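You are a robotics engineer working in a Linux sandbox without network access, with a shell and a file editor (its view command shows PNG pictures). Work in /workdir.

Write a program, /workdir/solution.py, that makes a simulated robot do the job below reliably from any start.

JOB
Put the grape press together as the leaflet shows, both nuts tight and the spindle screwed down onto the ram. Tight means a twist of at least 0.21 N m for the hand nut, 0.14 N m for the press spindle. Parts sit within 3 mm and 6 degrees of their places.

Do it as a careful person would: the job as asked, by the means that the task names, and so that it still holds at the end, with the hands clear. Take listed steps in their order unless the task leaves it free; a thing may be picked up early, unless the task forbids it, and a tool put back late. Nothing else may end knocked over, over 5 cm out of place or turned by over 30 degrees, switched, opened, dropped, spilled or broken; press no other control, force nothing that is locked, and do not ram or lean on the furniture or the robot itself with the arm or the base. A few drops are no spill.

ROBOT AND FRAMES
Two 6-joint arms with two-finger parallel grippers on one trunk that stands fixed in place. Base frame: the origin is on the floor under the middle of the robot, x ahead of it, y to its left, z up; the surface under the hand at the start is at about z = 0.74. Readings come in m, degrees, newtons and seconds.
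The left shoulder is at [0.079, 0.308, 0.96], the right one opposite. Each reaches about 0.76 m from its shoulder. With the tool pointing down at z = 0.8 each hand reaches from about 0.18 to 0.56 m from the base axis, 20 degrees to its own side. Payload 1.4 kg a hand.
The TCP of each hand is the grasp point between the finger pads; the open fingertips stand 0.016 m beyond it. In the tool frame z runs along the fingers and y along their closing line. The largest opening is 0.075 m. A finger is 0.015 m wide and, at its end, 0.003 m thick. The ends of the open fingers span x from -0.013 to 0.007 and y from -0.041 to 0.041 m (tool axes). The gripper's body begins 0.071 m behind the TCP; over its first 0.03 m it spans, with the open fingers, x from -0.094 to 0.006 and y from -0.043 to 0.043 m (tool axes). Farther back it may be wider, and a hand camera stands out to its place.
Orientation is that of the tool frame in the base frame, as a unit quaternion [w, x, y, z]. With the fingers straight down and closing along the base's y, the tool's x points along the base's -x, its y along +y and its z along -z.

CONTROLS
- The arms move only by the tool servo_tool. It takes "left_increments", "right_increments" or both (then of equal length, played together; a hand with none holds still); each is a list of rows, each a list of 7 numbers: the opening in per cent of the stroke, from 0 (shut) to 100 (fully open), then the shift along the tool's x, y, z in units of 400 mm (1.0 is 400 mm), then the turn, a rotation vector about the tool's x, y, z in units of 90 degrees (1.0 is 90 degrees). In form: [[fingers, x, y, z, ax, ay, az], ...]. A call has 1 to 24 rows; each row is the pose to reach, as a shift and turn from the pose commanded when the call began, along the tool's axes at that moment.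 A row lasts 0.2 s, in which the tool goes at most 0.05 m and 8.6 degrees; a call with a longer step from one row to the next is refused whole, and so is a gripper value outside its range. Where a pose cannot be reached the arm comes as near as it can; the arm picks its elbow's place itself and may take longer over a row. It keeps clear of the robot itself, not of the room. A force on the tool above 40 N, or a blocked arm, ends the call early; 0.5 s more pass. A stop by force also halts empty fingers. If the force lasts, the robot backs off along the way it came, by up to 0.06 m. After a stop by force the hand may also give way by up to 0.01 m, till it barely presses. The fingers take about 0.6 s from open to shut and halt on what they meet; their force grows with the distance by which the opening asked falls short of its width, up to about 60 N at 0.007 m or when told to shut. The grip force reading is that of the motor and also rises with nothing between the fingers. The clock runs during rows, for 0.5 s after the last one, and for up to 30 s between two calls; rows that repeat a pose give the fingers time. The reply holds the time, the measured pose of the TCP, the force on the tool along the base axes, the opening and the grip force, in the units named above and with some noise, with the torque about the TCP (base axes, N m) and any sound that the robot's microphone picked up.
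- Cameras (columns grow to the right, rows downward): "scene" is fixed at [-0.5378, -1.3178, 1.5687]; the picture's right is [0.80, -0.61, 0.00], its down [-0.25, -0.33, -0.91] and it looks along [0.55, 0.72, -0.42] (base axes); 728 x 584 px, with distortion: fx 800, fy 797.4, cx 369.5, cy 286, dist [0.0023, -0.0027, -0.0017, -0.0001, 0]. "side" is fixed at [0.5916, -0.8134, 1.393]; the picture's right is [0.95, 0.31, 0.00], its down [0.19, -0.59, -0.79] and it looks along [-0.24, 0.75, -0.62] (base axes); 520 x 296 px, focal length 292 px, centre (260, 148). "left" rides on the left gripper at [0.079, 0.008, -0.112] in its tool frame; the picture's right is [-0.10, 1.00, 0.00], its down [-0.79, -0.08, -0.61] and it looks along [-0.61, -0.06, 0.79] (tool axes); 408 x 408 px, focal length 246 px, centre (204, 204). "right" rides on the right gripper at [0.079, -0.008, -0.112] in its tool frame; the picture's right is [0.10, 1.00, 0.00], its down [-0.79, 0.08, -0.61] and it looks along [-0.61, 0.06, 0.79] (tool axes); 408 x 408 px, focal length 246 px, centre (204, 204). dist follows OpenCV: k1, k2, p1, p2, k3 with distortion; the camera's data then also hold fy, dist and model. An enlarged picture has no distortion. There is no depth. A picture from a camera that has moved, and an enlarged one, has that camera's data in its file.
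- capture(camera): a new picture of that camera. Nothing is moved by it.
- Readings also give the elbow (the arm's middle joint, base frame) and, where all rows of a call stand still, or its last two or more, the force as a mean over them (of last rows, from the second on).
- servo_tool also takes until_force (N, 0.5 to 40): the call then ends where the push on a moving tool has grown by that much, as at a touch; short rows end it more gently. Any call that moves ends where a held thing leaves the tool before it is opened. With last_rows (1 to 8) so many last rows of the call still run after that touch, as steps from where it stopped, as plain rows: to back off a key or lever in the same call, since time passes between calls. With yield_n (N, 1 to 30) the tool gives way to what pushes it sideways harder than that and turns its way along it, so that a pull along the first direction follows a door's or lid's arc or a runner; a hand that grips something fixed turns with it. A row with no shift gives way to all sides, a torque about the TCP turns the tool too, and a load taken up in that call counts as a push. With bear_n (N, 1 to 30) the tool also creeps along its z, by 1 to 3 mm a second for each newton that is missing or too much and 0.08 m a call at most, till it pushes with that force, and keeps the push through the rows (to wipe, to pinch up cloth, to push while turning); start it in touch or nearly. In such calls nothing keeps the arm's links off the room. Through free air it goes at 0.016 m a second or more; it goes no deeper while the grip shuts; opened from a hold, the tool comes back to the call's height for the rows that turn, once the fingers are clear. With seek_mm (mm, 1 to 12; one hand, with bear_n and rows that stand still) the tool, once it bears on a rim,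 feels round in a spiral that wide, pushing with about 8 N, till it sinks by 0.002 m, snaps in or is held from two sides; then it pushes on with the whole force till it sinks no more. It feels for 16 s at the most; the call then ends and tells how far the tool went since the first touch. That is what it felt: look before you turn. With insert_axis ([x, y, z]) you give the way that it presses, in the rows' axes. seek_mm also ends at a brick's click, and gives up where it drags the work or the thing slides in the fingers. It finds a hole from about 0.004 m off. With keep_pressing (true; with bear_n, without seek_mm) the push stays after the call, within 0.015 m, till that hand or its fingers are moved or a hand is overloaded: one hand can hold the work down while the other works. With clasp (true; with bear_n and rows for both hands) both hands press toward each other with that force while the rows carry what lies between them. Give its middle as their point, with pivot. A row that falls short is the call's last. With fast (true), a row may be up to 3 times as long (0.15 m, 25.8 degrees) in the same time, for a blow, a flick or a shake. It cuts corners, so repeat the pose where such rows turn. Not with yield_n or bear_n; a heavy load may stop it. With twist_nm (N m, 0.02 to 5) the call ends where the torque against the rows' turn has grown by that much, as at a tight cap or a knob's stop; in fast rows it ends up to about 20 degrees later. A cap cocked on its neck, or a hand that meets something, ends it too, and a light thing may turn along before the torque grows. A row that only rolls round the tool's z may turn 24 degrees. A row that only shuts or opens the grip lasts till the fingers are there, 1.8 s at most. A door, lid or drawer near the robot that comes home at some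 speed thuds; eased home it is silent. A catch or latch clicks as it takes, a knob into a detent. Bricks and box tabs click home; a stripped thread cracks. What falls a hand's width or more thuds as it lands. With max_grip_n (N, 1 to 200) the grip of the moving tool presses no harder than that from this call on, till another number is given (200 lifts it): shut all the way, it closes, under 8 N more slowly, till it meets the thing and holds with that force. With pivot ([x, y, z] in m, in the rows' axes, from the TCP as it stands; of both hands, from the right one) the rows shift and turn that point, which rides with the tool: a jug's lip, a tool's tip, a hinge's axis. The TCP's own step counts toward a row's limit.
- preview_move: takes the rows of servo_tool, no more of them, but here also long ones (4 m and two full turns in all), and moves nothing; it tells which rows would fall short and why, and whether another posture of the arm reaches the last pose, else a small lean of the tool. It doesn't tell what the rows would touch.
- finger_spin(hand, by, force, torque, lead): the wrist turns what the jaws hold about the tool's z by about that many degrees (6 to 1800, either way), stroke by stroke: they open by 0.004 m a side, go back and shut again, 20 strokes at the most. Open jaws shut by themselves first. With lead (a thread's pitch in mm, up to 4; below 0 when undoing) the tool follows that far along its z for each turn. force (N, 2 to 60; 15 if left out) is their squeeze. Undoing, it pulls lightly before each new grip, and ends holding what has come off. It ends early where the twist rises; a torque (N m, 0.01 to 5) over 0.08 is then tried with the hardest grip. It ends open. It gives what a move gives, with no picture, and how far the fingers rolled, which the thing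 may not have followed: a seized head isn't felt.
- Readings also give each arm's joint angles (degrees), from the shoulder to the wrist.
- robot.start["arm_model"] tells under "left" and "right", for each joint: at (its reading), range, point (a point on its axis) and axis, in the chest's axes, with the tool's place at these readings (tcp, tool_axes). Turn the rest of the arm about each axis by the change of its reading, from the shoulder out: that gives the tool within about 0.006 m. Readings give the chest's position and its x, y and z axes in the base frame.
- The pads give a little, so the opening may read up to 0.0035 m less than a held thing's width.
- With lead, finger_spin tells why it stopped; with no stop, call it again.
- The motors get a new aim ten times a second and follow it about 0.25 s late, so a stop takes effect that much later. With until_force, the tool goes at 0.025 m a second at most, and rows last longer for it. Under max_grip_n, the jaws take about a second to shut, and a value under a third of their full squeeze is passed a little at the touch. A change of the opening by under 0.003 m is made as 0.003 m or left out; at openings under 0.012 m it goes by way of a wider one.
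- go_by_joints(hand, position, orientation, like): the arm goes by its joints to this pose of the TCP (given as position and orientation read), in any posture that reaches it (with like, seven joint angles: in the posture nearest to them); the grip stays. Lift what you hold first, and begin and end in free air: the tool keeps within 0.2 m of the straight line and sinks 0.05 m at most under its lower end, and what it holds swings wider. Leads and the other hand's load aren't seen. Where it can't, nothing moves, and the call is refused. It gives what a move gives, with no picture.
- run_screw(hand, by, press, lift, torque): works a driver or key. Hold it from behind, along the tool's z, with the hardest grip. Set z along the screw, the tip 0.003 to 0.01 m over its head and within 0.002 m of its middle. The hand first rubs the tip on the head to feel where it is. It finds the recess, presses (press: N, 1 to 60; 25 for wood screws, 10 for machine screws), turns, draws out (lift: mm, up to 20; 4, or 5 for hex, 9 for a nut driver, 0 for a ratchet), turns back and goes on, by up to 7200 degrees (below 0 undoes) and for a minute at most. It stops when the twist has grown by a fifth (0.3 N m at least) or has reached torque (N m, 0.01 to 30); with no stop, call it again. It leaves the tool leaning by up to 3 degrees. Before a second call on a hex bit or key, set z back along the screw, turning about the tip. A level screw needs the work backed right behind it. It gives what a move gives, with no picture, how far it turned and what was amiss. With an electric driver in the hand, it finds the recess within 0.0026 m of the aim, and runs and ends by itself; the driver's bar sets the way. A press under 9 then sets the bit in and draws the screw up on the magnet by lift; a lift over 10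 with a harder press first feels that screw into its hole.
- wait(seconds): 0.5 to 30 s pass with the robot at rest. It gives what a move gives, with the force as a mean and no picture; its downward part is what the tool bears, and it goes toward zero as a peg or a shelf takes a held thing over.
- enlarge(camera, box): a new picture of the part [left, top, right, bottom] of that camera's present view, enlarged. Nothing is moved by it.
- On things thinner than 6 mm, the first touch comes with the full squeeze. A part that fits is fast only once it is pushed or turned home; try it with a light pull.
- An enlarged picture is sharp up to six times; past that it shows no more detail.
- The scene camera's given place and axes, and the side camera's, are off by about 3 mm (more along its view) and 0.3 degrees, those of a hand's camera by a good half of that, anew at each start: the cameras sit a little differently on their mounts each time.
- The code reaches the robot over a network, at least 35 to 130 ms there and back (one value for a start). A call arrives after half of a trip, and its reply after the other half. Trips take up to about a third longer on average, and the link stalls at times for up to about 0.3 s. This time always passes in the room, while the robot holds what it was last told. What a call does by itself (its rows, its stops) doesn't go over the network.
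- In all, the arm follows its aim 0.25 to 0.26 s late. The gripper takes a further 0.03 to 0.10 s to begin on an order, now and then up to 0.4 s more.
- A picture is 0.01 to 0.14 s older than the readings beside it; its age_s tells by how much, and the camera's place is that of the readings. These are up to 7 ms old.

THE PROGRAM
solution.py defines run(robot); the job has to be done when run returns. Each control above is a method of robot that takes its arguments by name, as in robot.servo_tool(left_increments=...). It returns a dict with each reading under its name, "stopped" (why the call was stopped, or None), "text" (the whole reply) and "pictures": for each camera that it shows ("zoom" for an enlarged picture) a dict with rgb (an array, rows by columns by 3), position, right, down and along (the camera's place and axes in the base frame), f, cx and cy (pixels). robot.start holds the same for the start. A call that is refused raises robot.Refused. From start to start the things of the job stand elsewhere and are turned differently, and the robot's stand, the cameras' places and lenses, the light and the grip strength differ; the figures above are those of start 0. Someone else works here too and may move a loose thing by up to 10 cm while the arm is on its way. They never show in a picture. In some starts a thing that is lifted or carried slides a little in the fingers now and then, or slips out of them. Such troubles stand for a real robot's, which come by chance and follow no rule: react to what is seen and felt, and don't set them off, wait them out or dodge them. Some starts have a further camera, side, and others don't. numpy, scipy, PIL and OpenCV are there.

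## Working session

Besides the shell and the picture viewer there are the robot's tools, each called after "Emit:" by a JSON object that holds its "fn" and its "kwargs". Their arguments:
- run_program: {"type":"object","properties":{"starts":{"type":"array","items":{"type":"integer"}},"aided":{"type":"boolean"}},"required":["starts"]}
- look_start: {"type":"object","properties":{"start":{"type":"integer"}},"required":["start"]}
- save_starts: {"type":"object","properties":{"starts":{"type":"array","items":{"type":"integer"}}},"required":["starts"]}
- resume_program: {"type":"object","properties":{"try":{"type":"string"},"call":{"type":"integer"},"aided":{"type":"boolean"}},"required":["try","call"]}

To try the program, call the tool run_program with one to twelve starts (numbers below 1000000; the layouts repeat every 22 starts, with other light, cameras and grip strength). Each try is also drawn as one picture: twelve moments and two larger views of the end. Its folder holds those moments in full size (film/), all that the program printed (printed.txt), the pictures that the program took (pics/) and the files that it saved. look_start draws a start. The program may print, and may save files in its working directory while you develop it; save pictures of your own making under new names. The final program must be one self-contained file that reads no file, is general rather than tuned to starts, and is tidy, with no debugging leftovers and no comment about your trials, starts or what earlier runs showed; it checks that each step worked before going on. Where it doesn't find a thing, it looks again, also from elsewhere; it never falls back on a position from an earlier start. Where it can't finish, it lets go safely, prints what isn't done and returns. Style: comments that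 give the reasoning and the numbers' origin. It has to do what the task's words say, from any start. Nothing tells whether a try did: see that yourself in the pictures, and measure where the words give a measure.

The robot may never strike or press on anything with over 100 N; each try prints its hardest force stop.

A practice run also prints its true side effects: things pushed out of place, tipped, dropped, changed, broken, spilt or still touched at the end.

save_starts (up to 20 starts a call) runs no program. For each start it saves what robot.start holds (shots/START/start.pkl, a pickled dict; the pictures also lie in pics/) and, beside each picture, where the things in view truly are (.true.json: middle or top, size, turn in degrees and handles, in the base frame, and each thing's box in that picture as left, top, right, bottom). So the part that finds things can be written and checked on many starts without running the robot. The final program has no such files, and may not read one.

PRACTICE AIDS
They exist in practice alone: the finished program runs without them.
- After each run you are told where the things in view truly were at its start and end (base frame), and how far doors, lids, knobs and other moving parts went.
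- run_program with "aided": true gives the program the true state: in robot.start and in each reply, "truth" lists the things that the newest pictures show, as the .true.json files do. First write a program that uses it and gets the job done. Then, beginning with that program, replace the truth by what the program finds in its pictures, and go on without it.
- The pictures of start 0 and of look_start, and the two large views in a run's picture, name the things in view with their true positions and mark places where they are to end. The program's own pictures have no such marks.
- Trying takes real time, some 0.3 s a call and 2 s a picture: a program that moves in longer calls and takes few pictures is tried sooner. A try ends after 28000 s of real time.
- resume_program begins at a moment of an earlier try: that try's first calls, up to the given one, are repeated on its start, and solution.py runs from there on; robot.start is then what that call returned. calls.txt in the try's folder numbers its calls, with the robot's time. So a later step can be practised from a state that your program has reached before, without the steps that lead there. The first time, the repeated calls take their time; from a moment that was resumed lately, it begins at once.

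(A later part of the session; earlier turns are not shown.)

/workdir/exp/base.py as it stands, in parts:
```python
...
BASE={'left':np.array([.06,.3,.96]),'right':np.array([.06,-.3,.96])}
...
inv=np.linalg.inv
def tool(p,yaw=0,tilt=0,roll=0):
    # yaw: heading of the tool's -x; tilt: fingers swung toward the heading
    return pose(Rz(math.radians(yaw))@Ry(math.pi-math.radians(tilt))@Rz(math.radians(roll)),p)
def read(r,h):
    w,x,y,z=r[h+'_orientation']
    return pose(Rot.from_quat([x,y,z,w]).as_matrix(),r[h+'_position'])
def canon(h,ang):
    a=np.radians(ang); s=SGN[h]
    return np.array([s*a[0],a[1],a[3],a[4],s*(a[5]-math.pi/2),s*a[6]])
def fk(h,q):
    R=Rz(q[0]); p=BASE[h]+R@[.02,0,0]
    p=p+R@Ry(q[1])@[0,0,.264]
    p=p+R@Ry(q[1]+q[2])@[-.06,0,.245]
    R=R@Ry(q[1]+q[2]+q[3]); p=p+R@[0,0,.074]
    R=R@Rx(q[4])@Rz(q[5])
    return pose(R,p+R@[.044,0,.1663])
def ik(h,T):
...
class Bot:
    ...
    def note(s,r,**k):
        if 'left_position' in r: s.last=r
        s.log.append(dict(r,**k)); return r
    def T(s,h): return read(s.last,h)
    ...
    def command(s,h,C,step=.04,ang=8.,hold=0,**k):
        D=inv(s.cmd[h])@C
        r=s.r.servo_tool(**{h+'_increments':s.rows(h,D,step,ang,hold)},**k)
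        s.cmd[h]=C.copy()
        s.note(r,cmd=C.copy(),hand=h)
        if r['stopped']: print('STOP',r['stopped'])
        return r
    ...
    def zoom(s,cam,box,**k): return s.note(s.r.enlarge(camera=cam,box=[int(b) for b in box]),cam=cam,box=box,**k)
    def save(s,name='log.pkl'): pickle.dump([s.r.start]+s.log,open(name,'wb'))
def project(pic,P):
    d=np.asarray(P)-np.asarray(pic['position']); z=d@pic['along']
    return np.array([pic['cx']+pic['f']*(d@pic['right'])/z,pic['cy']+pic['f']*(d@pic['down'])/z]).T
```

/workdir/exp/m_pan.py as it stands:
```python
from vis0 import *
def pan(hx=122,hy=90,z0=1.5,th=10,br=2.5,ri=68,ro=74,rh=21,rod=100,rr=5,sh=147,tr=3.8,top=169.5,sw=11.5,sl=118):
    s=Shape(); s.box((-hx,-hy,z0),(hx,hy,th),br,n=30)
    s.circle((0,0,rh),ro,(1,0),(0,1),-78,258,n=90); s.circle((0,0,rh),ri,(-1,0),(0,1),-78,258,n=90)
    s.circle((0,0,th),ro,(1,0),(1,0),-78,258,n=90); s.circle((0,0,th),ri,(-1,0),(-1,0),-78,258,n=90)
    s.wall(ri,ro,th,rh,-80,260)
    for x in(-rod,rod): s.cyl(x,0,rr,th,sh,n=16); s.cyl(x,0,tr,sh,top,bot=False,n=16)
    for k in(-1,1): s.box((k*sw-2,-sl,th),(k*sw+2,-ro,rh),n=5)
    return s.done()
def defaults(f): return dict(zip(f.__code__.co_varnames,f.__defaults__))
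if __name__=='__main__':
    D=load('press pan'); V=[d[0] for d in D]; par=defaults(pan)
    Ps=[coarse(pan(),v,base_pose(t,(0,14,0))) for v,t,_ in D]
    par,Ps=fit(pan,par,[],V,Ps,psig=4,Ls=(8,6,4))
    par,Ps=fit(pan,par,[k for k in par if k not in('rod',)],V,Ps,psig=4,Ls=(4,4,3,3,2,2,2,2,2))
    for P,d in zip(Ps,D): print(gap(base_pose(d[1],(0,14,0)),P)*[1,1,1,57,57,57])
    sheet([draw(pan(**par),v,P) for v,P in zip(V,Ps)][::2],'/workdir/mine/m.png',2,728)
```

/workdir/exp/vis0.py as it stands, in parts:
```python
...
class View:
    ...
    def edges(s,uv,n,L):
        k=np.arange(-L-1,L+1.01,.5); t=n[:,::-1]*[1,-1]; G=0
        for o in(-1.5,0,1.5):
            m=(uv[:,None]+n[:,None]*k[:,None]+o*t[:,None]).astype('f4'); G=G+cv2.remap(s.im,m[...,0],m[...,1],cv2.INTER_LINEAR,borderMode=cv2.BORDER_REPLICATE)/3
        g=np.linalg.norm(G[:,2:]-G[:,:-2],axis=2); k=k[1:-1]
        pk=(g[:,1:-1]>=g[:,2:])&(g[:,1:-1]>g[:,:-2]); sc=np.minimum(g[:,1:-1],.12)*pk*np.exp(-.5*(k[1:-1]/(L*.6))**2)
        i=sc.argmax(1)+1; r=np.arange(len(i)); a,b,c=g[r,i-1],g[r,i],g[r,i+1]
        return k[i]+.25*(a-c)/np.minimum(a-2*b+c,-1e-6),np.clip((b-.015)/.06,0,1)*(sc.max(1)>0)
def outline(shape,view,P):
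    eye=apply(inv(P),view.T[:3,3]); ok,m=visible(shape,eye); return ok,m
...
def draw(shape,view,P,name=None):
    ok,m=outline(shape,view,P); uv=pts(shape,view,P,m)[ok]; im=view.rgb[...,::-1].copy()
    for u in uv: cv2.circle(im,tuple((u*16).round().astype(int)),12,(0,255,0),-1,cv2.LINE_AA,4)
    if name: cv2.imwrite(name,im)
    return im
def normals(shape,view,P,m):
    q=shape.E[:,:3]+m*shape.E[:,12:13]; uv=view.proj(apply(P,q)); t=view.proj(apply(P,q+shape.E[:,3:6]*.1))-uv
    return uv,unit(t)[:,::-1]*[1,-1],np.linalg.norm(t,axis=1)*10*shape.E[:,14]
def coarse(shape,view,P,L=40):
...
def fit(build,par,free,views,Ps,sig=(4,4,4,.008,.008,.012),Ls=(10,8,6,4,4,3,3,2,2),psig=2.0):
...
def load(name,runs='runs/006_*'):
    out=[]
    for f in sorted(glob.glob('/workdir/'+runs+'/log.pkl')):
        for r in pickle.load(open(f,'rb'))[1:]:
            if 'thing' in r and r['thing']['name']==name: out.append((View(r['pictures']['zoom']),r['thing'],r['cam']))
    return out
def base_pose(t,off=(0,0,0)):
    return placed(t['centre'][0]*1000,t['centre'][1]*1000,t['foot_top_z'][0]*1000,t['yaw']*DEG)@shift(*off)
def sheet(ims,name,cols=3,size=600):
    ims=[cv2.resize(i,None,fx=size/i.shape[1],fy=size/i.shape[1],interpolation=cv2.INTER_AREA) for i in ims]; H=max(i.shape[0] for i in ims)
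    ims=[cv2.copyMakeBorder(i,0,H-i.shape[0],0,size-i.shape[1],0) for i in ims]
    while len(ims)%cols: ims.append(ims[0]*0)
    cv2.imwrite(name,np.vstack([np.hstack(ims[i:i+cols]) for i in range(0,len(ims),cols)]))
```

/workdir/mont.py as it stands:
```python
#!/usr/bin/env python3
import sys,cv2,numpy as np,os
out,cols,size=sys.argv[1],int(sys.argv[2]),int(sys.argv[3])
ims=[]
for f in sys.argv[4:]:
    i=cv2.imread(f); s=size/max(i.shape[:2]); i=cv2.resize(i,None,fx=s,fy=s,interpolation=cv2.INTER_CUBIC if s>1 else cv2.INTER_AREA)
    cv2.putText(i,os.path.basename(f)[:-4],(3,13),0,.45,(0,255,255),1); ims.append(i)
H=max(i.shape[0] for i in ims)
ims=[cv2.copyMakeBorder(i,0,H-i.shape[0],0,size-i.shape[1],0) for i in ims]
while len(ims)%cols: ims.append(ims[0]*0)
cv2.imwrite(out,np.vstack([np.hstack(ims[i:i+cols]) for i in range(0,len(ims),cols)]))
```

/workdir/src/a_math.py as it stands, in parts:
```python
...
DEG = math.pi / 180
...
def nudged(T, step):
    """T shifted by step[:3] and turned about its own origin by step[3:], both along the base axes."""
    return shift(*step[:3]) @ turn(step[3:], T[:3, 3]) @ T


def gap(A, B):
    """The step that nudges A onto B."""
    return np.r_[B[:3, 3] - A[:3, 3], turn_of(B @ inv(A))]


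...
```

Emit:
{"fn": "run_program", "kwargs": {"starts": [4,26], "aided": true}}

```text
start 4: the program ran to its end; ended at 99 s after 112 calls; force stops 0; side effects: none; picture: runs/007_start4/film.png
truly, at the start (base frame, m): press pan middle [0.357, 0.02, 0.825], turned -108.0 degrees; strainer dish middle [0.324, 0.305, 0.748], turned -84.0 degrees; basket half middle [0.539, 0.243, 0.782], turned 87.0 degrees; basket half middle [0.59, 0.38, 0.782], turned 93.0 degrees; brass staple middle [0.526, 0.157, 0.759], turned 179.0 degrees; spacer tube middle [0.31, 0.445, 0.812], turned -78.0 degrees; brass staple middle [0.52, -0.02, 0.759], turned -127.0 degrees; spacer tube middle [0.378, 0.46, 0.812], turned -78.0 degrees; press ram middle [0.414, -0.223, 0.79], turned -75.0 degrees; crossbar middle [0.415, -0.429, 0.751], turned 101.0 degrees; hand nut middle [0.63, -0.288, 0.749], turned 136.0 degrees; hand nut middle [0.284, -0.296, 0.749], turned -114.0 degrees; press spindle middle [0.64, 0.043, 0.757], turned 91.0 degrees; spacer holder middle [0.344, 0.452, 0.765], turned -78.0 degrees; press parts holder middle [0.545, -0.22, 0.76], turned -90.0 degrees
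truly, at the end (base frame, m): press pan middle [0.357, 0.02, 0.825], turned -108.0 degrees; strainer dish middle [0.324, 0.305, 0.748], turned -84.0 degrees; basket half middle [0.539, 0.243, 0.782], turned 87.0 degrees; basket half middle [0.59, 0.38, 0.782], turned 93.0 degrees; brass staple middle [0.526, 0.157, 0.759], turned 179.0 degrees; spacer tube middle [0.31, 0.445, 0.812], turned -78.0 degrees; brass staple middle [0.52, -0.02, 0.759], turned -127.0 degrees; spacer tube middle [0.378, 0.46, 0.812], turned -78.0 degrees; press ram middle [0.414, -0.223, 0.79], turned -75.0 degrees; crossbar middle [0.415, -0.429, 0.751], turned 101.0 degrees; hand nut middle [0.63, -0.288, 0.749], turned 136.0 degrees; hand nut middle [0.284, -0.296, 0.749], turned -114.0 degrees; press spindle middle [0.64, 0.043, 0.757], turned 91.0 degrees; spacer holder middle [0.344, 0.452, 0.765], turned -78.0 degrees; press parts holder middle [0.545, -0.22, 0.76], turned -90.0 degrees

start 26: the program ran to its end; ended at 104 s after 112 calls; force stops 0; side effects: none; picture: runs/007_start26/film.png
truly, at the start (base frame, m): press pan middle [0.357, 0.02, 0.825], turned -108.0 degrees; strainer dish middle [0.324, 0.305, 0.748], turned -84.0 degrees; basket half middle [0.539, 0.243, 0.782], turned 87.0 degrees; basket half middle [0.59, 0.38, 0.782], turned 93.0 degrees; brass staple middle [0.526, 0.157, 0.759], turned 179.0 degrees; spacer tube middle [0.31, 0.445, 0.812], turned -78.0 degrees; brass staple middle [0.52, -0.02, 0.759], turned -126.0 degrees; spacer tube middle [0.378, 0.46, 0.812], turned -78.0 degrees; press ram middle [0.414, -0.222, 0.79], turned -75.0 degrees; crossbar middle [0.415, -0.429, 0.751], turned 101.0 degrees; hand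 nut middle [0.63, -0.288, 0.749], turned 136.0 degrees; hand nut middle [0.284, -0.296, 0.749], turned -114.0 degrees; press spindle middle [0.64, 0.043, 0.757], turned 91.0 degrees; spacer holder middle [0.344, 0.452, 0.765], turned -78.0 degrees; press parts holder middle [0.545, -0.22, 0.76], turned -90.0 degrees
truly, at the end (base frame, m): press pan middle [0.357, 0.02, 0.825], turned -108.0 degrees; strainer dish middle [0.324, 0.305, 0.748], turned -84.0 degrees; basket half middle [0.539, 0.243, 0.782], turned 87.0 degrees; basket half middle [0.59, 0.38, 0.782], turned 93.0 degrees; brass staple middle [0.526, 0.157, 0.759], turned 179.0 degrees; spacer tube middle [0.31, 0.445, 0.812], turned -78.0 degrees; brass staple middle [0.52, -0.02, 0.759], turned -126.0 degrees; spacer tube middle [0.378, 0.46, 0.812], turned -78.0 degrees; press ram middle [0.414, -0.222, 0.79], turned -75.0 degrees; crossbar middle [0.415, -0.429, 0.751], turned 101.0 degrees; hand nut middle [0.63, -0.288, 0.749], turned 136.0 degrees; hand nut middle [0.284, -0.296, 0.749], turned -114.0 degrees; press spindle middle [0.64, 0.043, 0.757], turned 91.0 degrees; spacer holder middle [0.344, 0.452, 0.765], turned -78.0 degrees; press parts holder middle [0.545, -0.22, 0.76], turned -90.0 degrees
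```

```bash
ls /workdir/runs
```

```text
002_start0
004_start0
005_start0
006_start2
006_start25
006_start9
007_start26
007_start4
```

```bash
cd /workdir/exp; cat > m_err.py <<'E'
from vis0 import *
from m_pan import pan
import base,sys,io,contextlib
par=dict(hx=122.2,hy=90.1,z0=1.9,th=11.8,br=4.9,ri=67.9,ro=74,rh=23.6,rr=4.95,sh=147.8,tr=3.85,top=170,sw=11.7,sl=118)
sh=pan(**par); out=[]; ims=[]
def score(v,P):
    ok,m=outline(sh,v,P); uv,n,w=normals(sh,v,P,m); ok&=(uv>3).all(1)&(uv<404).all(1)
    d,s=v.edges(uv[ok],n[ok],2); return (np.minimum(w[ok],8)*s*np.exp(-d*d/.5)).sum()
for f in sys.argv[1:]:
    L=pickle.load(open(f+'/log.pkl','rb')); prev=None
    for r in L[1:]:
        if 'cmd' in r: prev=r
        if 'pan' not in r: continue
        h=r['h']; v=View(r['pictures'][h]); P0=base_pose(r['pan'],(0,14,0)); best=None
        for a in(-3,0,3):
            P=coarse(sh,v,nudged(P0,[0,0,0,0,0,a*DEG]),35)
            with contextlib.redirect_stdout(io.StringIO()):
                _,(P,)=fit(lambda:sh,{},[],[v],[P],sig=(20,20,20,.08,.08,.08),Ls=(8,6,5,4,3,2,2,2))
            s=score(v,P)
            if best is None or s>best[0]: best=s,P
        s,P=best; M=base.read(prev,h); M[:3,3]*=1000
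        Tt=P0@inv(P)@M
        out.append(dict(run=f,h=h,M=M,T=Tt,q=base.canon(h,prev[h+'_joint angles']),s=s,cmd=prev['cmd'],P0=P0))
        e=gap(M,Tt); print(h[0],np.degrees(out[-1]['q']).round(0),e[:3].round(1),(e[3:]/DEG).round(1),'tool',(M[:3,:3].T@e[3:]/DEG).round(1),int(s)) if f==sys.argv[1] else 0
        ims.append(draw(sh,v,P))
pickle.dump(out,open('err.pkl','wb')); sheet(ims[::11],'/workdir/mine/m.png',4,400)
E
python3 m_err.py ../runs/007_start4 ../runs/007_start26
```

```text
l [-48.   3.  99.  74.  -8. -50.] [0.7 4.  2.4] [ 1.5 -0.4  0.7] tool [-1.6 -0.4 -0.5] 1290
l [-42.  17.  80.  80.  11.  12.] [1.3 2.3 3. ] [ 2.1 -0.5  0.7] tool [-1.6  1.3 -0.8] 1380
l [-54.  18.  81.  73.   3. -19.] [1.8 5.5 1.2] [ 1.6 -0.4  0.7] tool [-1.6  0.5 -0.5] 1483
l [-58.  -3.  98.  68.  -5. -64.] [1.3 6.6 0.6] [ 1.4 -0.2  0.6] tool [-1.5 -0.4 -0.2] 1149
l [-56.  23.  73.  85. -10. -78.] [0.6 2.4 3.3] [ 1.3 -0.4  0.1] tool [-1.1 -0.8  0. ] 1355
l [-24.  14.  89.  79.  14. -80.] [0.9 2.8 1.1] [1.6 0.3 0.4] tool [-1.  -1.2 -0.6] 1395
l [-55.   9.  87.  72.  -2. -56.] [0.2 6.3 0. ] [ 1.4 -0.4  0.7] tool [-1.5 -0.5 -0.4] 1240
l [-44.   7. 100.  65.  -2. -24.] [-1.1  2.7  1.9] [ 1.9 -0.5  0.8] tool [-2.   0.1 -0.6] 1282
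l [-44.  17.  78.  82.  10. -11.] [3.1 3.1 2.4] [ 2.  -0.4  0.8] tool [-1.9  0.6 -0.9] 1255
l [-48.   3. 103.  69.   2.  38.] [2.6 3.8 4.2] [ 1.9 -0.2  1.3] tool [-0.5  1.9 -1.3] 1316
l [-21. -14. 104.  76.  11.  56.] [-0.3  3.8  3.6] [1.2 0.2 0.9] tool [-0.3  1.3 -0.7] 932
l [-29.  30.  64.  84.   8.  90.] [-1.9 -0.9  3.9] [ 1.7 -1.   1.1] tool [-0.2  2.  -1. ] 828
l [-47.  41.  56.  80.  -7.  58.] [1.1 2.  2.9] [ 1.4 -0.7  0.6] tool [-0.3  1.6 -0.4] 1515
l [-12.  -9. 117.  59.  21.  34.] [-1.6  5.   2.5] [1.1 0.4 0.7] tool [-0.7  1.  -0.6] 1049
l [-16. -38. 124.  73.  13.  68.] [-1.3  4.7  4. ] [0.8 0.4 1.4] tool [-0.   1.2 -1.2] 907
l [-26.  14.  89.  63.  12.  65.] [ 1.  -4.2  5. ] [2.8 0.2 0.7] tool [ 0.2  2.9 -0.4] 897
l [-59.  13. 100.  64. -19.  72.] [2.3 3.3 3.8] [ 1.3 -0.8  0.8] tool [ 0.4  1.6 -0.5] 1355
l [-4. 11. 78. 80. 28. 89.] [-1.3 -7.9  8.3] [2.5 0.5 0.6] tool [ 0.5  2.5 -0.4] 698
l [ -4.  -6. 110.  65.  26. 102.] [ 1.7 -3.7  6.8] [1.9 1.3 0.8] tool [ 1.5  1.6 -1.1] 690
l [-47. -10. 112.  57.   8.  10.] [-0.2  5.2  0.7] [ 1.8 -0.3  1.2] tool [-1.6  1.3 -0.8] 1425
l [-43.  10.  88.  71.  10.  15.] [0.5 2.8 2.6] [ 1.8 -0.4  0.9] tool [-1.5  1.2 -0.7] 1475
l [-30. -13. 114.  58.   7.  62.] [-0.7  3.8  4.3] [1.4 0.3 0.9] tool [ 0.1  1.6 -0.6] 1088
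r [30. 30. 71. 80. -6. 42.] [-0.8  1.7  1.2] [ 0.4 -0.1 -2. ] tool [-0.6 -0.2  1.9] 1519
r [ 27.  21.  82.  75. -21.  59.] [-2.1  3.2  2.9] [-0.1  0.3 -1.7] tool [-0.3 -0.2  1.7] 1339
r [47. 30. 64. 82.  4. 26.] [-1.7  1.7 -0. ] [ 0.6  0.9 -2.2] tool [-0.6  0.7  2.2] 1435
r [65. 10. 90. 72. 22. 84.] [-3.6  3.6 -1.6] [ 0.6  0.8 -1.8] tool [0.5 0.8 1.9] 1405
r [ 22.  26.  72.  78. -16.  -2.] [-3.9  0.   2.5] [ 0.4  0.1 -1.5] tool [-0.3 -0.5  1.5] 1379
r [ 50. -24. 119.  57.   2.  10.] [-6.3  1.7  3.1] [ 0.5  1.  -1.2] tool [-0.3  0.4  1.6] 1011
r [ 32.  -2.  96.  60.  -7. -49.] [-5.6  0.1  1.6] [ 0.6  0.3 -1.2] tool [ 0.1 -0.2  1.4] 1291
r [52. 32. 60. 85. 13. 20.] [-2.3  2.  -1.1] [ 0.7  0.6 -2. ] tool [-0.6  0.6  2.1] 1468
r [ 49.  13.  81.  80.   5. -47.] [-5.5  1.4 -0. ] [ 0.4  0.2 -1.7] tool [-0.2 -0.2  1.8] 1189
r [ 44. -17. 122.  44.   6. -11.] [-8.2  2.3  1.4] [ 0.5  0.4 -0.9] tool [-0.1  0.1  1.1] 1241
r [ 21.  -4. 105.  70. -23. -47.] [-4.   0.   2.4] [ 0.4 -0.1 -1.5] tool [ 0.5 -0.6  1.3] 1131
r [ 38.  40.  51.  86.  -9. -57.] [-2.4 -1.4 -0. ] [ 0.2  0.  -1.9] tool [ 0.3 -0.2  1.8] 1420
r [ 38. -21. 112.  64.   3. -18.] [-7.2  1.1  2.9] [ 0.7  0.3 -1.3] tool [-0.1 -0.1  1.5] 1028
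r [ 40.  -8. 113.  57.  -3. -13.] [-4.6 -0.4  2.3] [ 0.3  0.3 -1.5] tool [ 0.  -0.   1.5] 1160
r [67. 10. 87. 73. 21. 38.] [-4.3  3.7  0.5] [ 0.5  1.2 -1.8] tool [-0.3  1.2  1.9] 1240
r [ 36.  19.  89.  68. -25. -45.] [-3.2  0.   0.3] [-0.2  0.3 -1.6] tool [ 0.3 -0.2  1.6] 1441
r [ 13. -21. 120.  58. -23. -69.] [-5.2 -1.2  3.8] [ 0.7  0.2 -1.2] tool [ 0.4 -0.4  1.3] 1062
r [ 40.  30.  56.  83.  -6. -60.] [-2.7 -0.9 -0.9] [ 0.3  0.3 -1.6] tool [ 0.1 -0.2  1.7] 1333
r [ 40.  -4. 114.  43.  -8. -22.] [-4.8 -0.4  1. ] [ 0.2  0.4 -1.2] tool [0.1 0.1 1.3] 1334
r [48. 25. 64. 83. -4. 15.] [-1.5  1.7  0.8] [ 0.3  0.7 -1.9] tool [-0.3  0.2  2. ] 1407
r [60.  7. 98. 61.  7. 58.] [-3.1  3.8  1.5] [ 0.1  1.2 -1.7] tool [0.3 0.9 1.9] 1218
r [ 32.  24.  78.  75. -10.  57.] [-1.8  2.3  1.6] [ 0.3  0.2 -1.9] tool [-0.5  0.   1.8] 1526
```

View /workdir/mine/m.png

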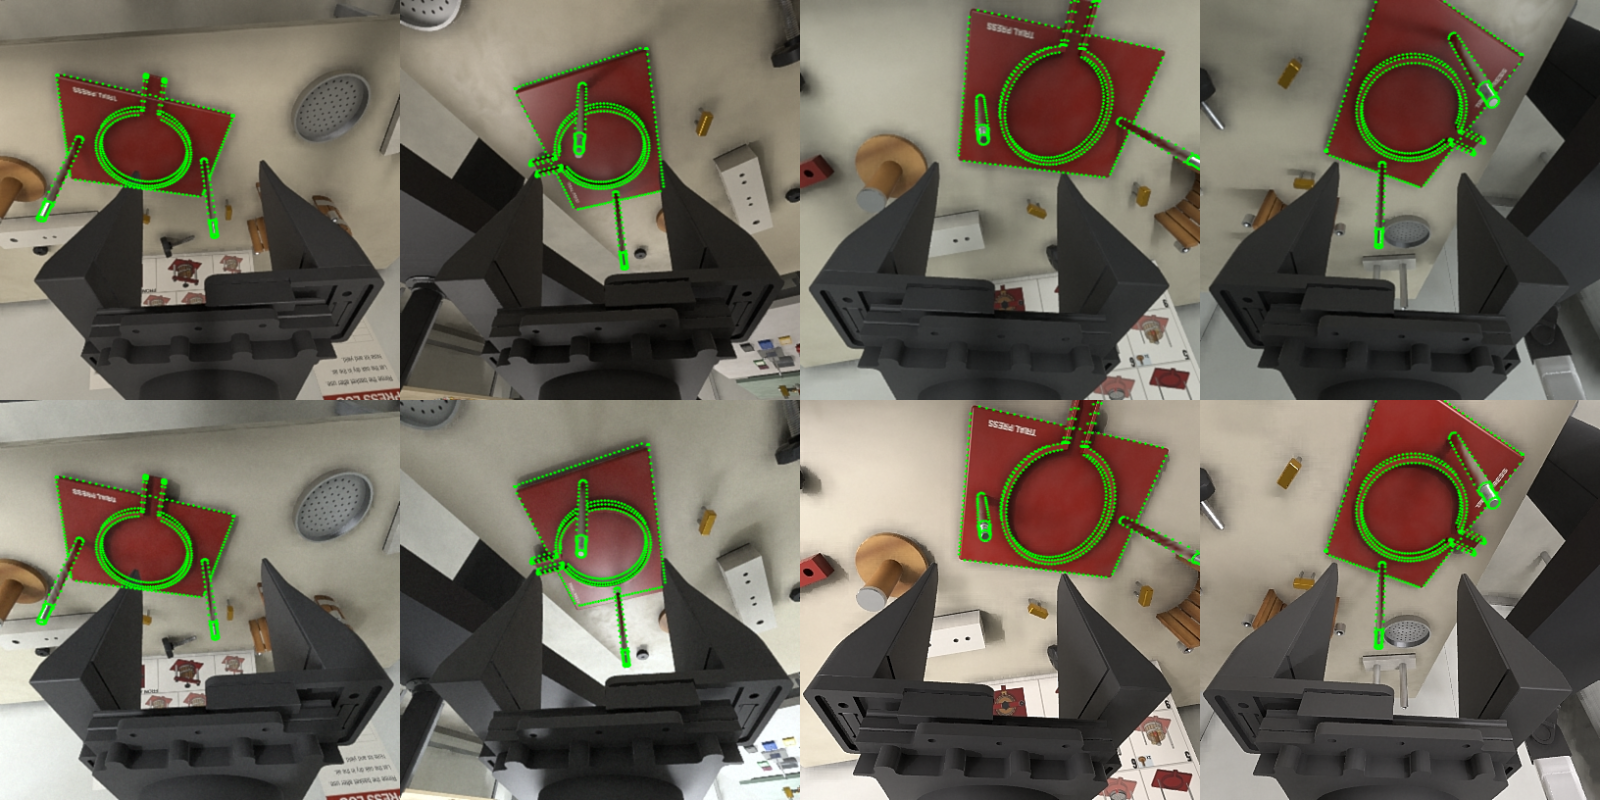

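```bash
cd /workdir/exp; cat > m_err2.py <<'E'
from vis0 import *
import base
out=pickle.load(open('err.pkl','rb'))
def jac(h,q):
    T=base.fk(h,q); J=[]
    for i in range(6):
        e=np.zeros(6); e[i]=1e-5; g=gap(T,base.fk(h,q+e))/1e-5; g[:3]*=1000; J.append(g)
    return np.array(J).T
def cr(v): return np.array([[0,-v[2],v[1]],[v[2],0,-v[0]],[-v[1],v[0],0]])
def feats(o,kind):
    h,q=o['h'],o['q']; J=jac(h,q); R=o['M'][:3,:3]; p=o['M'][:3,3]; F=[];S=[];N=[]
    def add(A,s,n):
        F.append(A); S.extend(np.broadcast_to(s,A.shape[1])); N.extend([n]*A.shape[1])
    add(J*DEG,2,'q')
    c=R@[79,0,-112]
    add(np.block([[R,cr(c)@R*DEG],[0*R,R*DEG]]),[2,2,2,.2,.2,.2],'cam')
    d=p-o['P0'][:3,3]
    add(np.c_[np.r_[X,0,0,0],np.r_[Y,0,0,0],np.r_[np.cross(Z,d)*DEG,Z*DEG]],[.5,.5,.4],'pan')
    if 'g' in kind:
        tq=J[2]/300; add(J[:,1:5]*tq[1:5]*DEG,1,'grav')
    if 's' in kind: add(J*(q-[0,.3,1.5,1.2,0,0])*DEG,1.5,'scale')
    if 'b' in kind:
        qc=base.ik(h,o['cmd']); add(J*np.sign(qc-q)*DEG,.5,'back')
    if 'B' in kind:
        d=p-base.BASE[h]*1000; add(np.block([[np.eye(3),-cr(d)*DEG],[0*R,np.eye(3)*DEG]]),[5,5,5,1,1,1],'base')
    if 'T' in kind: add(np.block([[R,0*R],[0*R,R*DEG]]),[5,5,5,2,2,2],'tool')
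    if 'W' in kind: add(np.block([[np.eye(3),0*R],[0*R,np.eye(3)*DEG]]),[5,5,5,2,2,2],'world')
    return np.hstack(F),np.array(S,float),N
W=np.array([1/.7]*3+[1/.12/DEG]*3)
for run in sorted({o['run'] for o in out}):
  for h in('left','right'):
    O=[o for o in out if o['run']==run and o['h']==h and o['s']>1000]
    y=np.concatenate([gap(o['M'],o['T'])*W for o in O]); print(run,h,len(O),'raw',np.sqrt(((y.reshape(-1,6)/W)**2).mean(0))*[1,1,1,57,57,57])
    for kind in('','g','s','b','B','T','W','gs','gsb','gsbB','gsbT'):
        A=np.vstack([feats(o,kind)[0]*W[:,None] for o in O]); _,S,N=feats(O[0],kind)
        x=np.linalg.solve(A.T@A+np.diag(1/S**2),A.T@y); r=((y-A@x).reshape(-1,6)/W)
        print(f'  {kind:5}',np.sqrt((r**2).mean(0))*[1,1,1,57,57,57], {n:x[np.array(N)==n].round(1).tolist() for n in dict.fromkeys(N) if n!='pan'} if kind in('','gsb') else '')
E
python3 m_err2.py
```

```text
../runs/007_start26 left 15 raw [2.9098 3.0769 1.897  1.4705 0.3596 0.5616]
        [0.9337 1.4922 1.1919 0.2063 0.1826 0.2161] {'q': [-0.2, 0.3, -0.5, 0.9, -1.4, -0.5], 'cam': [-2.9, 0.7, -0.7, 0.1, 0.2, -0.0]}
  g     [0.8176 1.4281 1.19   0.1809 0.1439 0.2173] 
  s     [0.8055 1.2547 1.1672 0.1645 0.1496 0.1808] 
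  b     [0.9153 1.1796 1.2014 0.1847 0.1444 0.1927] 
  B     [0.8941 1.2603 1.0459 0.213  0.1442 0.225 ] 
  T     [0.9393 1.4905 1.1926 0.2042 0.1842 0.2161] 
  W     [0.9541 1.308  1.2743 0.212  0.1494 0.2197] 
  gs    [0.7689 1.2239 1.1999 0.1617 0.1464 0.1809] 
  gsb   [0.7325 1.0625 1.201  0.1518 0.1388 0.1544] {'q': [0.0, 0.9, -1.3, 1.7, -1.4, -0.6], 'cam': [-2.9, 0.8, 2.4, 0.1, 0.2, -0.0], 'grav': [0.6, -0.2, -0.3, -0.2], 'scale': [0.3, 0.8, 0.1, -1.3, -0.3, -0.1], 'back': [-0.1, -0.0, -0.0, 0.0, -0.1, -0.1]}
  gsbB  [0.6858 0.8552 0.9794 0.1556 0.1246 0.1475] 
  gsbT  [0.7424 1.051  1.1971 0.1493 0.1403 0.1537] 
../runs/007_start26 right 22 raw [3.1329 1.7558 1.9689 0.4732 0.4418 1.5675]
        [0.9191 0.8377 1.1754 0.1838 0.2375 0.2728] {'q': [-0.2, 0.2, 0.3, -0.6, -0.6, 0.6], 'cam': [-0.4, 1.0, -0.8, 0.1, 0.1, -0.0]}
  g     [0.8699 0.7504 1.0345 0.1491 0.1887 0.2658] 
  s     [0.9799 0.7552 1.0441 0.1453 0.1867 0.215 ] 
  b     [0.7372 0.5672 1.138  0.1674 0.2037 0.2088] 
  B     [0.9128 0.796  0.8172 0.1443 0.1571 0.1953] 
  T     [0.9138 0.8404 1.1774 0.184  0.2371 0.273 ] 
  W     [0.8939 0.9908 1.0189 0.135  0.1627 0.1799] 
  gs    [0.9312 0.7268 1.0344 0.1445 0.187  0.2154] 
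  gsb   [0.7204 0.4892 0.9622 0.1373 0.1914 0.1581] {'q': [-0.2, -0.4, 0.5, -0.4, -0.6, 0.7], 'cam': [0.0, 1.0, 0.0, 0.1, 0.0, -0.0], 'grav': [-0.3, 0.3, -0.8, -0.4], 'scale': [0.0, 0.1, -0.2, -0.2, -0.6, 0.2], 'back': [-0.2, -0.0, 0.1, -0.0, -0.1, -0.1]}
  gsbB  [0.5775 0.4217 0.7352 0.0976 0.1462 0.0928] 
  gsbT  [0.7159 0.4897 0.9618 0.1377 0.1914 0.1583] 
../runs/007_start4 left 16 raw [1.4922 4.0999 2.6308 1.6128 0.4371 0.7949]
        [0.9733 1.3522 0.9184 0.1821 0.1969 0.25  ] {'q': [-0.2, 0.3, -0.2, 0.8, -1.3, -0.7], 'cam': [-0.2, 0.6, -3.3, -0.2, 0.1, -0.0]}
  g     [0.9145 1.2464 0.9072 0.2027 0.1825 0.2504] 
  s     [0.9115 1.1538 0.9377 0.1874 0.1971 0.216 ] 
  b     [1.0091 1.1823 0.9327 0.1868 0.1703 0.2023] 
  B     [0.9281 1.1242 0.8042 0.165  0.1655 0.2471] 
  T     [0.961  1.3505 0.9204 0.1816 0.1975 0.2502] 
  W     [0.9272 1.1442 0.9839 0.1625 0.1696 0.2466] 
  gs    [0.8963 1.0932 0.9503 0.193  0.1914 0.2157] 
  gsb   [0.9368 1.0028 0.946  0.1771 0.1616 0.1925] {'q': [-0.1, 1.0, -1.3, 1.2, -1.3, -0.7], 'cam': [-0.2, 0.8, -1.8, -0.3, 0.2, -0.0], 'grav': [0.6, -0.8, -0.0, -0.3], 'scale': [0.1, 0.8, 0.1, -0.8, 0.3, -0.1], 'back': [-0.1, 0.0, 0.0, 0.1, -0.1, -0.1]}
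  gsbB  [0.881  0.9093 0.7376 0.1328 0.1396 0.1796] 
  gsbT  [0.9369 1.0044 0.9413 0.1754 0.1624 0.1928] 
../runs/007_start4 right 22 raw [4.2975 1.9553 1.8551 0.4412 0.5703 1.6355]
        [0.9458 0.8744 1.0629 0.2107 0.2892 0.2376] {'q': [-0.1, 0.3, -0.0, -0.4, -0.6, 0.7], 'cam': [0.6, 0.8, -3.3, 0.1, 0.2, -0.0]}
  g     [0.8771 0.7845 0.8586 0.1673 0.225  0.2325] 
  s     [0.8696 0.8477 0.8431 0.1611 0.235  0.1843] 
  b     [0.7907 0.8648 1.0787 0.2051 0.2325 0.2235] 
  B     [1.041  0.878  0.7139 0.1845 0.1776 0.1563] 
  T     [0.9356 0.8798 1.07   0.2108 0.2885 0.238 ] 
  W     [1.0302 1.0798 0.8586 0.1642 0.1781 0.137 ] 
  gs    [0.8591 0.7983 0.8265 0.1627 0.2275 0.1846] 
  gsb   [0.7231 0.7252 0.8072 0.1654 0.2147 0.1622] {'q': [0.0, -0.6, 0.7, -0.1, -0.7, 0.7], 'cam': [1.0, 0.8, -1.8, 0.2, 0.1, -0.0], 'grav': [-0.7, 0.8, -1.3, -0.4], 'scale': [-0.3, -0.1, -0.2, -0.4, -0.6, 0.2], 'back': [-0.1, -0.0, 0.0, -0.0, -0.1, -0.1]}
  gsbB  [0.7739 0.636  0.6527 0.1269 0.1756 0.0973] 
  gsbT  [0.7179 0.7271 0.8044 0.1656 0.2144 0.1624] 
```

```bash
cd /workdir/exp; cat > m_fr.py <<'E'
import pickle,base,numpy as np
for f in ('007_start4','007_start26'):
    L=pickle.load(open(f'../runs/{f}/log.pkl','rb')); prev={}; D={'left':[],'right':[]}
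    for r in L[1:]:
        if 'cmd' not in r: continue
        h=r['hand']; c=base.ik(h,r['cmd']); q=base.ik(h,base.read(r,h))
        if h in prev:
            D[h].append((np.degrees(c-prev[h]),np.degrees(c-q),r[h+'_ft_force']))
        prev[h]=c
    for h in D:
        m=np.array([d[0] for d in D[h]]); e=np.array([d[1] for d in D[h]])
        print(f,h,'pos',np.array([np.median(e[m[:,i]>5,i]) for i in range(6)]).round(2),'neg',np.array([np.median(e[m[:,i]<-5,i]) for i in range(6)]).round(2),'max',e.max(0).round(2),'min',e.min(0).round(2))
for d in D['right'][:12]: print(d[0].round(0),d[1].round(2),d[2])
E
python3 m_fr.py; cd ..; ls runs/007_start26/pics | grep png | tail -32 | tr '\n' ' '; ./mont.py mine/m.png 3 612 $(ls runs/007_start26/pics/*right.png | tail -5) runs/007_start26/film/08*
```

```text
007_start4 left pos [0.19 0.51 0.77 0.19 0.53 0.21] neg [-0.46 -0.76 -0.68 -0.2  -0.49 -0.37] max [0.79 1.55 1.3  1.11 0.75 0.56] min [-0.69 -1.1  -2.06 -0.9  -0.81 -0.82]
007_start4 right pos [0.31 0.85 0.64 0.31 0.46 0.43] neg [-0.11 -0.61 -0.87 -0.49 -0.38 -0.39] max [0.7  1.7  1.15 1.35 0.69 1.02] min [-0.6  -1.15 -2.48 -0.9  -0.64 -0.55]
007_start26 left pos [0.08 0.84 0.37 0.66 0.45 0.32] neg [-0.34 -0.63 -1.08 -0.21 -0.41 -0.46] max [0.43 1.6  0.89 1.29 0.65 0.68] min [-0.61 -0.84 -1.92 -0.66 -0.79 -0.75]
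007_start26 right pos [0.41 0.8  0.56 0.49 0.6  0.52] neg [-0.35 -0.58 -0.88 -0.45 -0.45 -0.6 ] max [0.88 1.41 0.95 1.06 0.76 0.97] min [-0.86 -0.83 -2.04 -0.91 -1.02 -1.11]
[ 62.  32. -31.   1.  -7.  44.] [ 0.5   0.92 -1.16  0.46 -0.44  0.57] [-2.1, -0.7, -1.0]
[ -4. -12.  14.  -7. -15.  17.] [-0.04 -0.77  0.38 -0.5  -0.51  0.59] [1.9, 1.1, -0.1]
[ 21.  10. -19.   7.  26. -34.] [ 0.17  0.51 -0.24 -0.25  0.3  -0.34] [-1.2, -1.5, -2.6]
[ 18. -21.  26.  -9.  18.  59.] [ 0.61 -0.31  0.22  0.69  0.73  0.71] [0.9, 1.5, 1.2]
[-44.  18. -20.   5. -39. -88.] [-0.35  1.41 -1.93  1.06 -0.56 -0.73] [-2.0, -2.1, -1.5]
[ 29. -52.  49. -21.  19.  12.] [ 0.44 -0.43  0.77 -0.66  0.62  0.2 ] [1.4, 0.2, 1.0]
[-19.  23. -25.   4.  -9. -59.] [-0.42  0.7  -0.88  0.41 -0.57 -0.55] [-0.8, 0.2, -0.7]
[ 21.  34. -36.  25.  20.  69.] [ 0.34  0.8  -0.66  0.28  0.37  0.44] [-1.5, -3.1, -1.6]
[ -3. -20.  22.  -6.  -8. -67.] [-0.32 -0.8   0.61  0.05 -0.27 -0.6 ] [2.0, 2.4, 0.1]
[ -5. -31.  41. -35.   1.  36.] [-0.36 -0.83  0.95 -0.7   0.34  0.24] [1.1, 0.7, 0.4]
[-23.  15. -18.  27. -30. -36.] [-0.22  0.34 -0.72  0.6  -0.36 -0.57] [-0.6, -0.5, -1.2]
[ 17.  43. -53.  15.  15. -10.] [ 0.3   1.17 -1.27  0.49  0.34 -0.35] [-2.5, -1.2, -0.9]
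055_left.png 058_left.png 060_left.png 062_left.png 064_left.png 068_right.png 070_right.png 073_right.png 075_right.png 077_right.png 080_right.png 082_right.png 084_right.png 087_right.png 089_right.png 091_right.png 094_right.png 096_right.png 098_right.png 100_right.png 103_right.png 105_right.png 107_right.png 110_right.png 112_right.png 114_right.png 117_right.png 119_right.png 121_right.png 123_right.png 125_right.png 128_right.png 
```

View /workdir/mine/m.png

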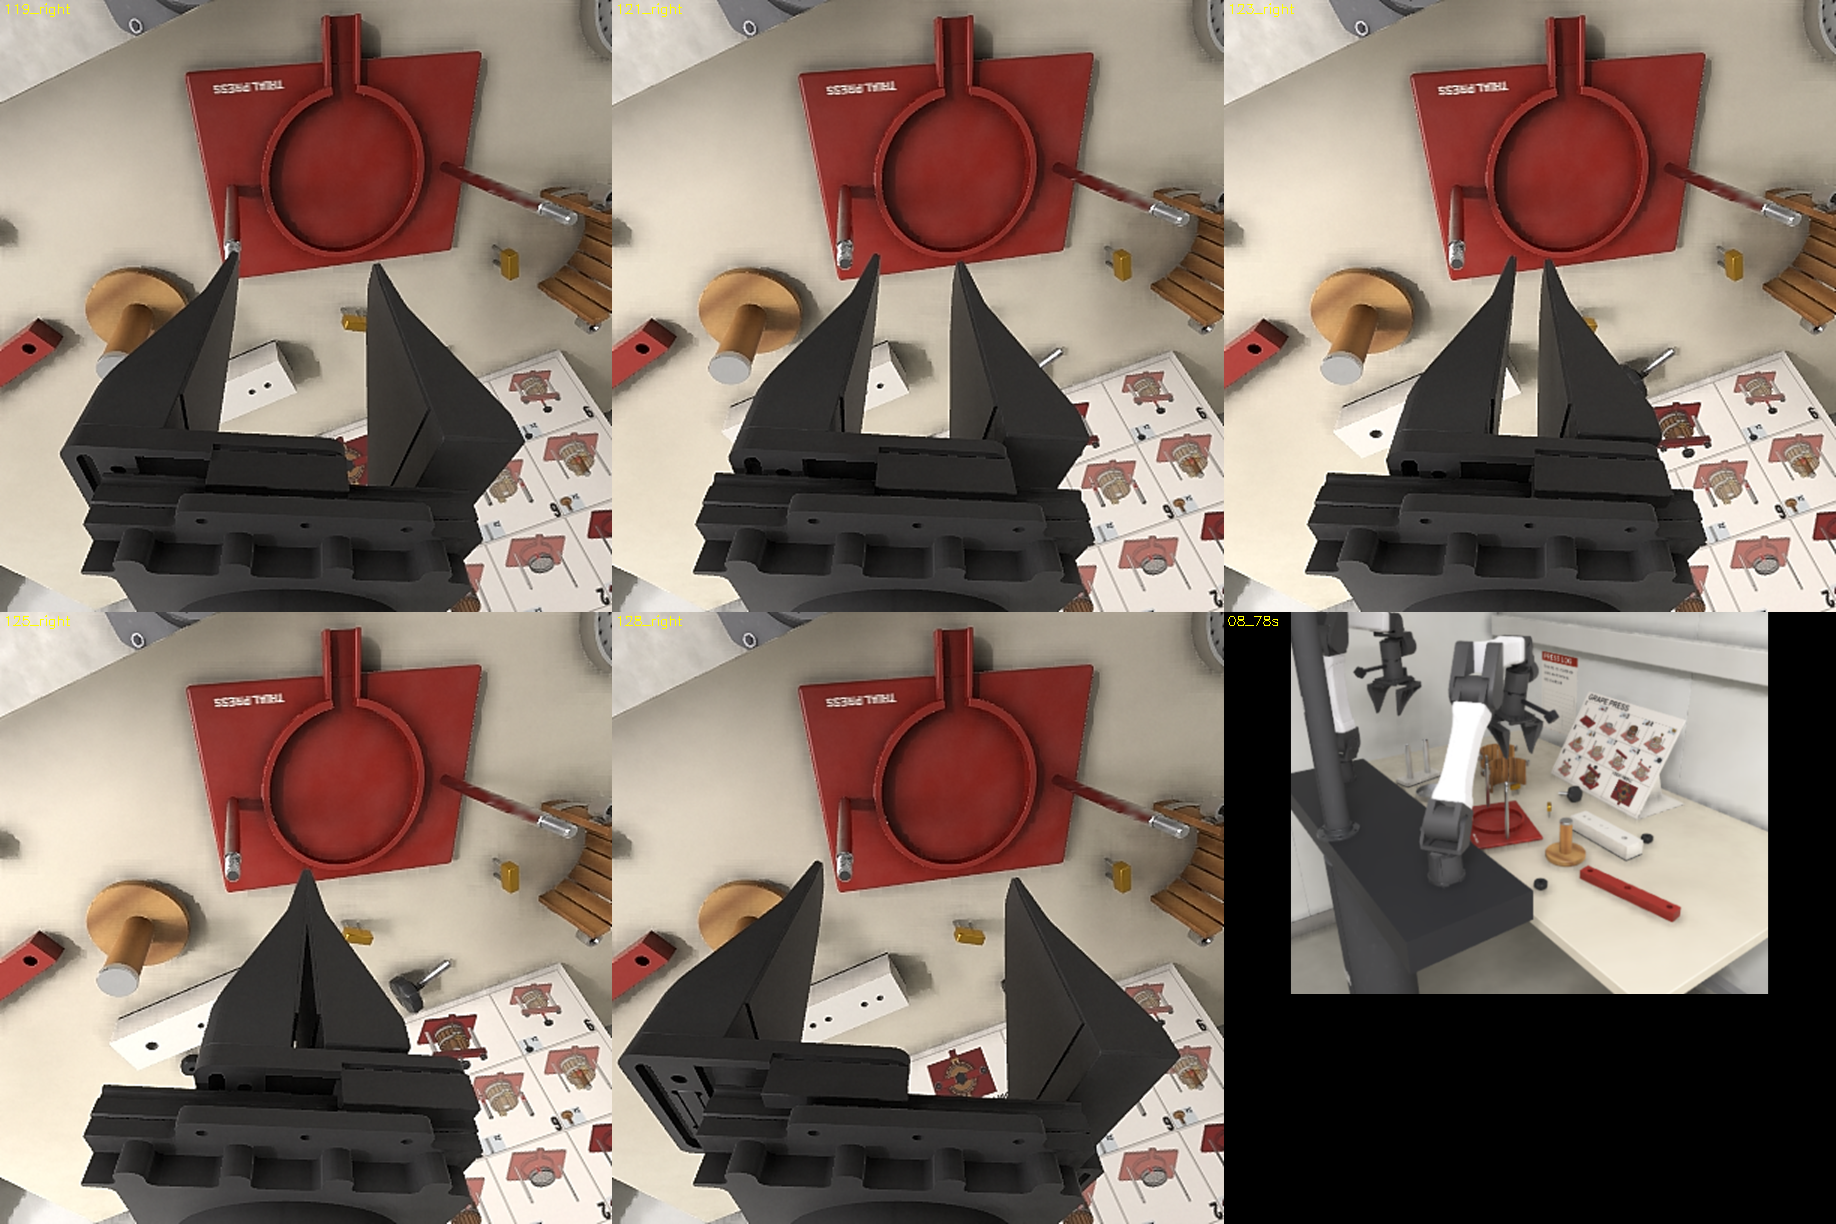

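```bash
cd /workdir; cat > exp/e4.py <<'E'
def run(robot):
    b=Bot(robot); h='right'; pic=robot.start['pictures']['scene']
    b.command('left',tool([.1,.6,1.0],70,0))
    p=np.array([.42,-.2,.93])
    for yaw in(-75,-30,15,60,105):
        b.command(h,tool(p,yaw,0)); T=b.T(h); uv=project(pic,T[:3,3]+T[:3,:3]@[-.01,0,-.1]); b.zoom('scene',[uv[0]-170,max(0,uv[1]-136),uv[0]+170,max(0,uv[1]-136)+272],tool=T)
    b.command(h,tool(p,15,0))
    out=open('out.txt','w')
    def rep(tag):
        c=ik(h,b.cmd[h]); q=ik(h,b.T(h)); print(tag,((b.T(h)[:3,3]-p)*1000).round(1),((b.cmd[h][:3,3]-p)*1000).round(1),np.degrees(c-q).round(2),b.last[h+'_ft_force'],file=out)
    rep('at')
    for k in range(2): b.note(robot.wait(seconds=2)); rep('wait')
    for ax in (0,1,2):
        for d in [2]*5+[-2]*8+[2]*3:
            C=b.cmd[h].copy(); C[ax,3]+=d/1000; b.command(h,C); rep('xyz'[ax])
    b.save()
E
cat exp/base.py exp/e4.py > solution.py
```

```text
(no output)
```

Emit:
{"fn": "run_program", "kwargs": {"starts": [2], "aided": true}}

```text
start 2: the program ran to its end; ended at 57 s after 62 calls; force stops 0; side effects: none; picture: runs/008_start2/film.png
truly, at the start (base frame, m): press pan middle [0.551, 0.171, 0.825], turned 174.0 degrees; strainer dish middle [0.402, 0.399, 0.748], turned 86.0 degrees; basket half middle [0.608, 0.452, 0.782], turned -78.0 degrees; basket half middle [0.661, 0.584, 0.782], turned 94.0 degrees; brass staple middle [0.702, -0.055, 0.759], turned -62.0 degrees; spacer tube middle [0.372, 0.582, 0.812], turned -111.0 degrees; brass staple middle [0.596, -0.228, 0.746], turned 170.0 degrees; spacer tube middle [0.437, 0.557, 0.812], turned -111.0 degrees; press ram middle [0.444, -0.02, 0.79], turned -171.0 degrees; crossbar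 middle [0.327, 0.0, 0.751], turned -100.0 degrees; hand nut middle [0.673, -0.044, 0.749], turned 150.0 degrees; hand nut middle [0.371, -0.207, 0.749], turned 53.0 degrees; press spindle middle [0.451, -0.245, 0.757], turned -140.0 degrees; spacer holder middle [0.404, 0.569, 0.765], turned -111.0 degrees; press parts holder middle [0.576, -0.089, 0.76], turned -82.0 degrees
truly, at the end (base frame, m): press pan middle [0.551, 0.171, 0.825], turned 174.0 degrees; strainer dish middle [0.402, 0.399, 0.748], turned 86.0 degrees; basket half middle [0.608, 0.452, 0.782], turned -78.0 degrees; basket half middle [0.661, 0.584, 0.782], turned 94.0 degrees; brass staple middle [0.702, -0.055, 0.759], turned -62.0 degrees; spacer tube middle [0.372, 0.582, 0.812], turned -111.0 degrees; brass staple middle [0.596, -0.228, 0.746], turned 170.0 degrees; spacer tube middle [0.437, 0.557, 0.812], turned -111.0 degrees; press ram middle [0.444, -0.02, 0.79], turned -171.0 degrees; crossbar middle [0.327, 0.0, 0.751], turned -100.0 degrees; hand nut middle [0.673, -0.044, 0.749], turned 150.0 degrees; hand nut middle [0.371, -0.207, 0.749], turned 53.0 degrees; press spindle middle [0.451, -0.245, 0.757], turned -140.0 degrees; press parts holder middle [0.576, -0.089, 0.76], turned -82.0 degrees; spacer holder middle [0.404, 0.569, 0.765], turned -111.0 degrees
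```

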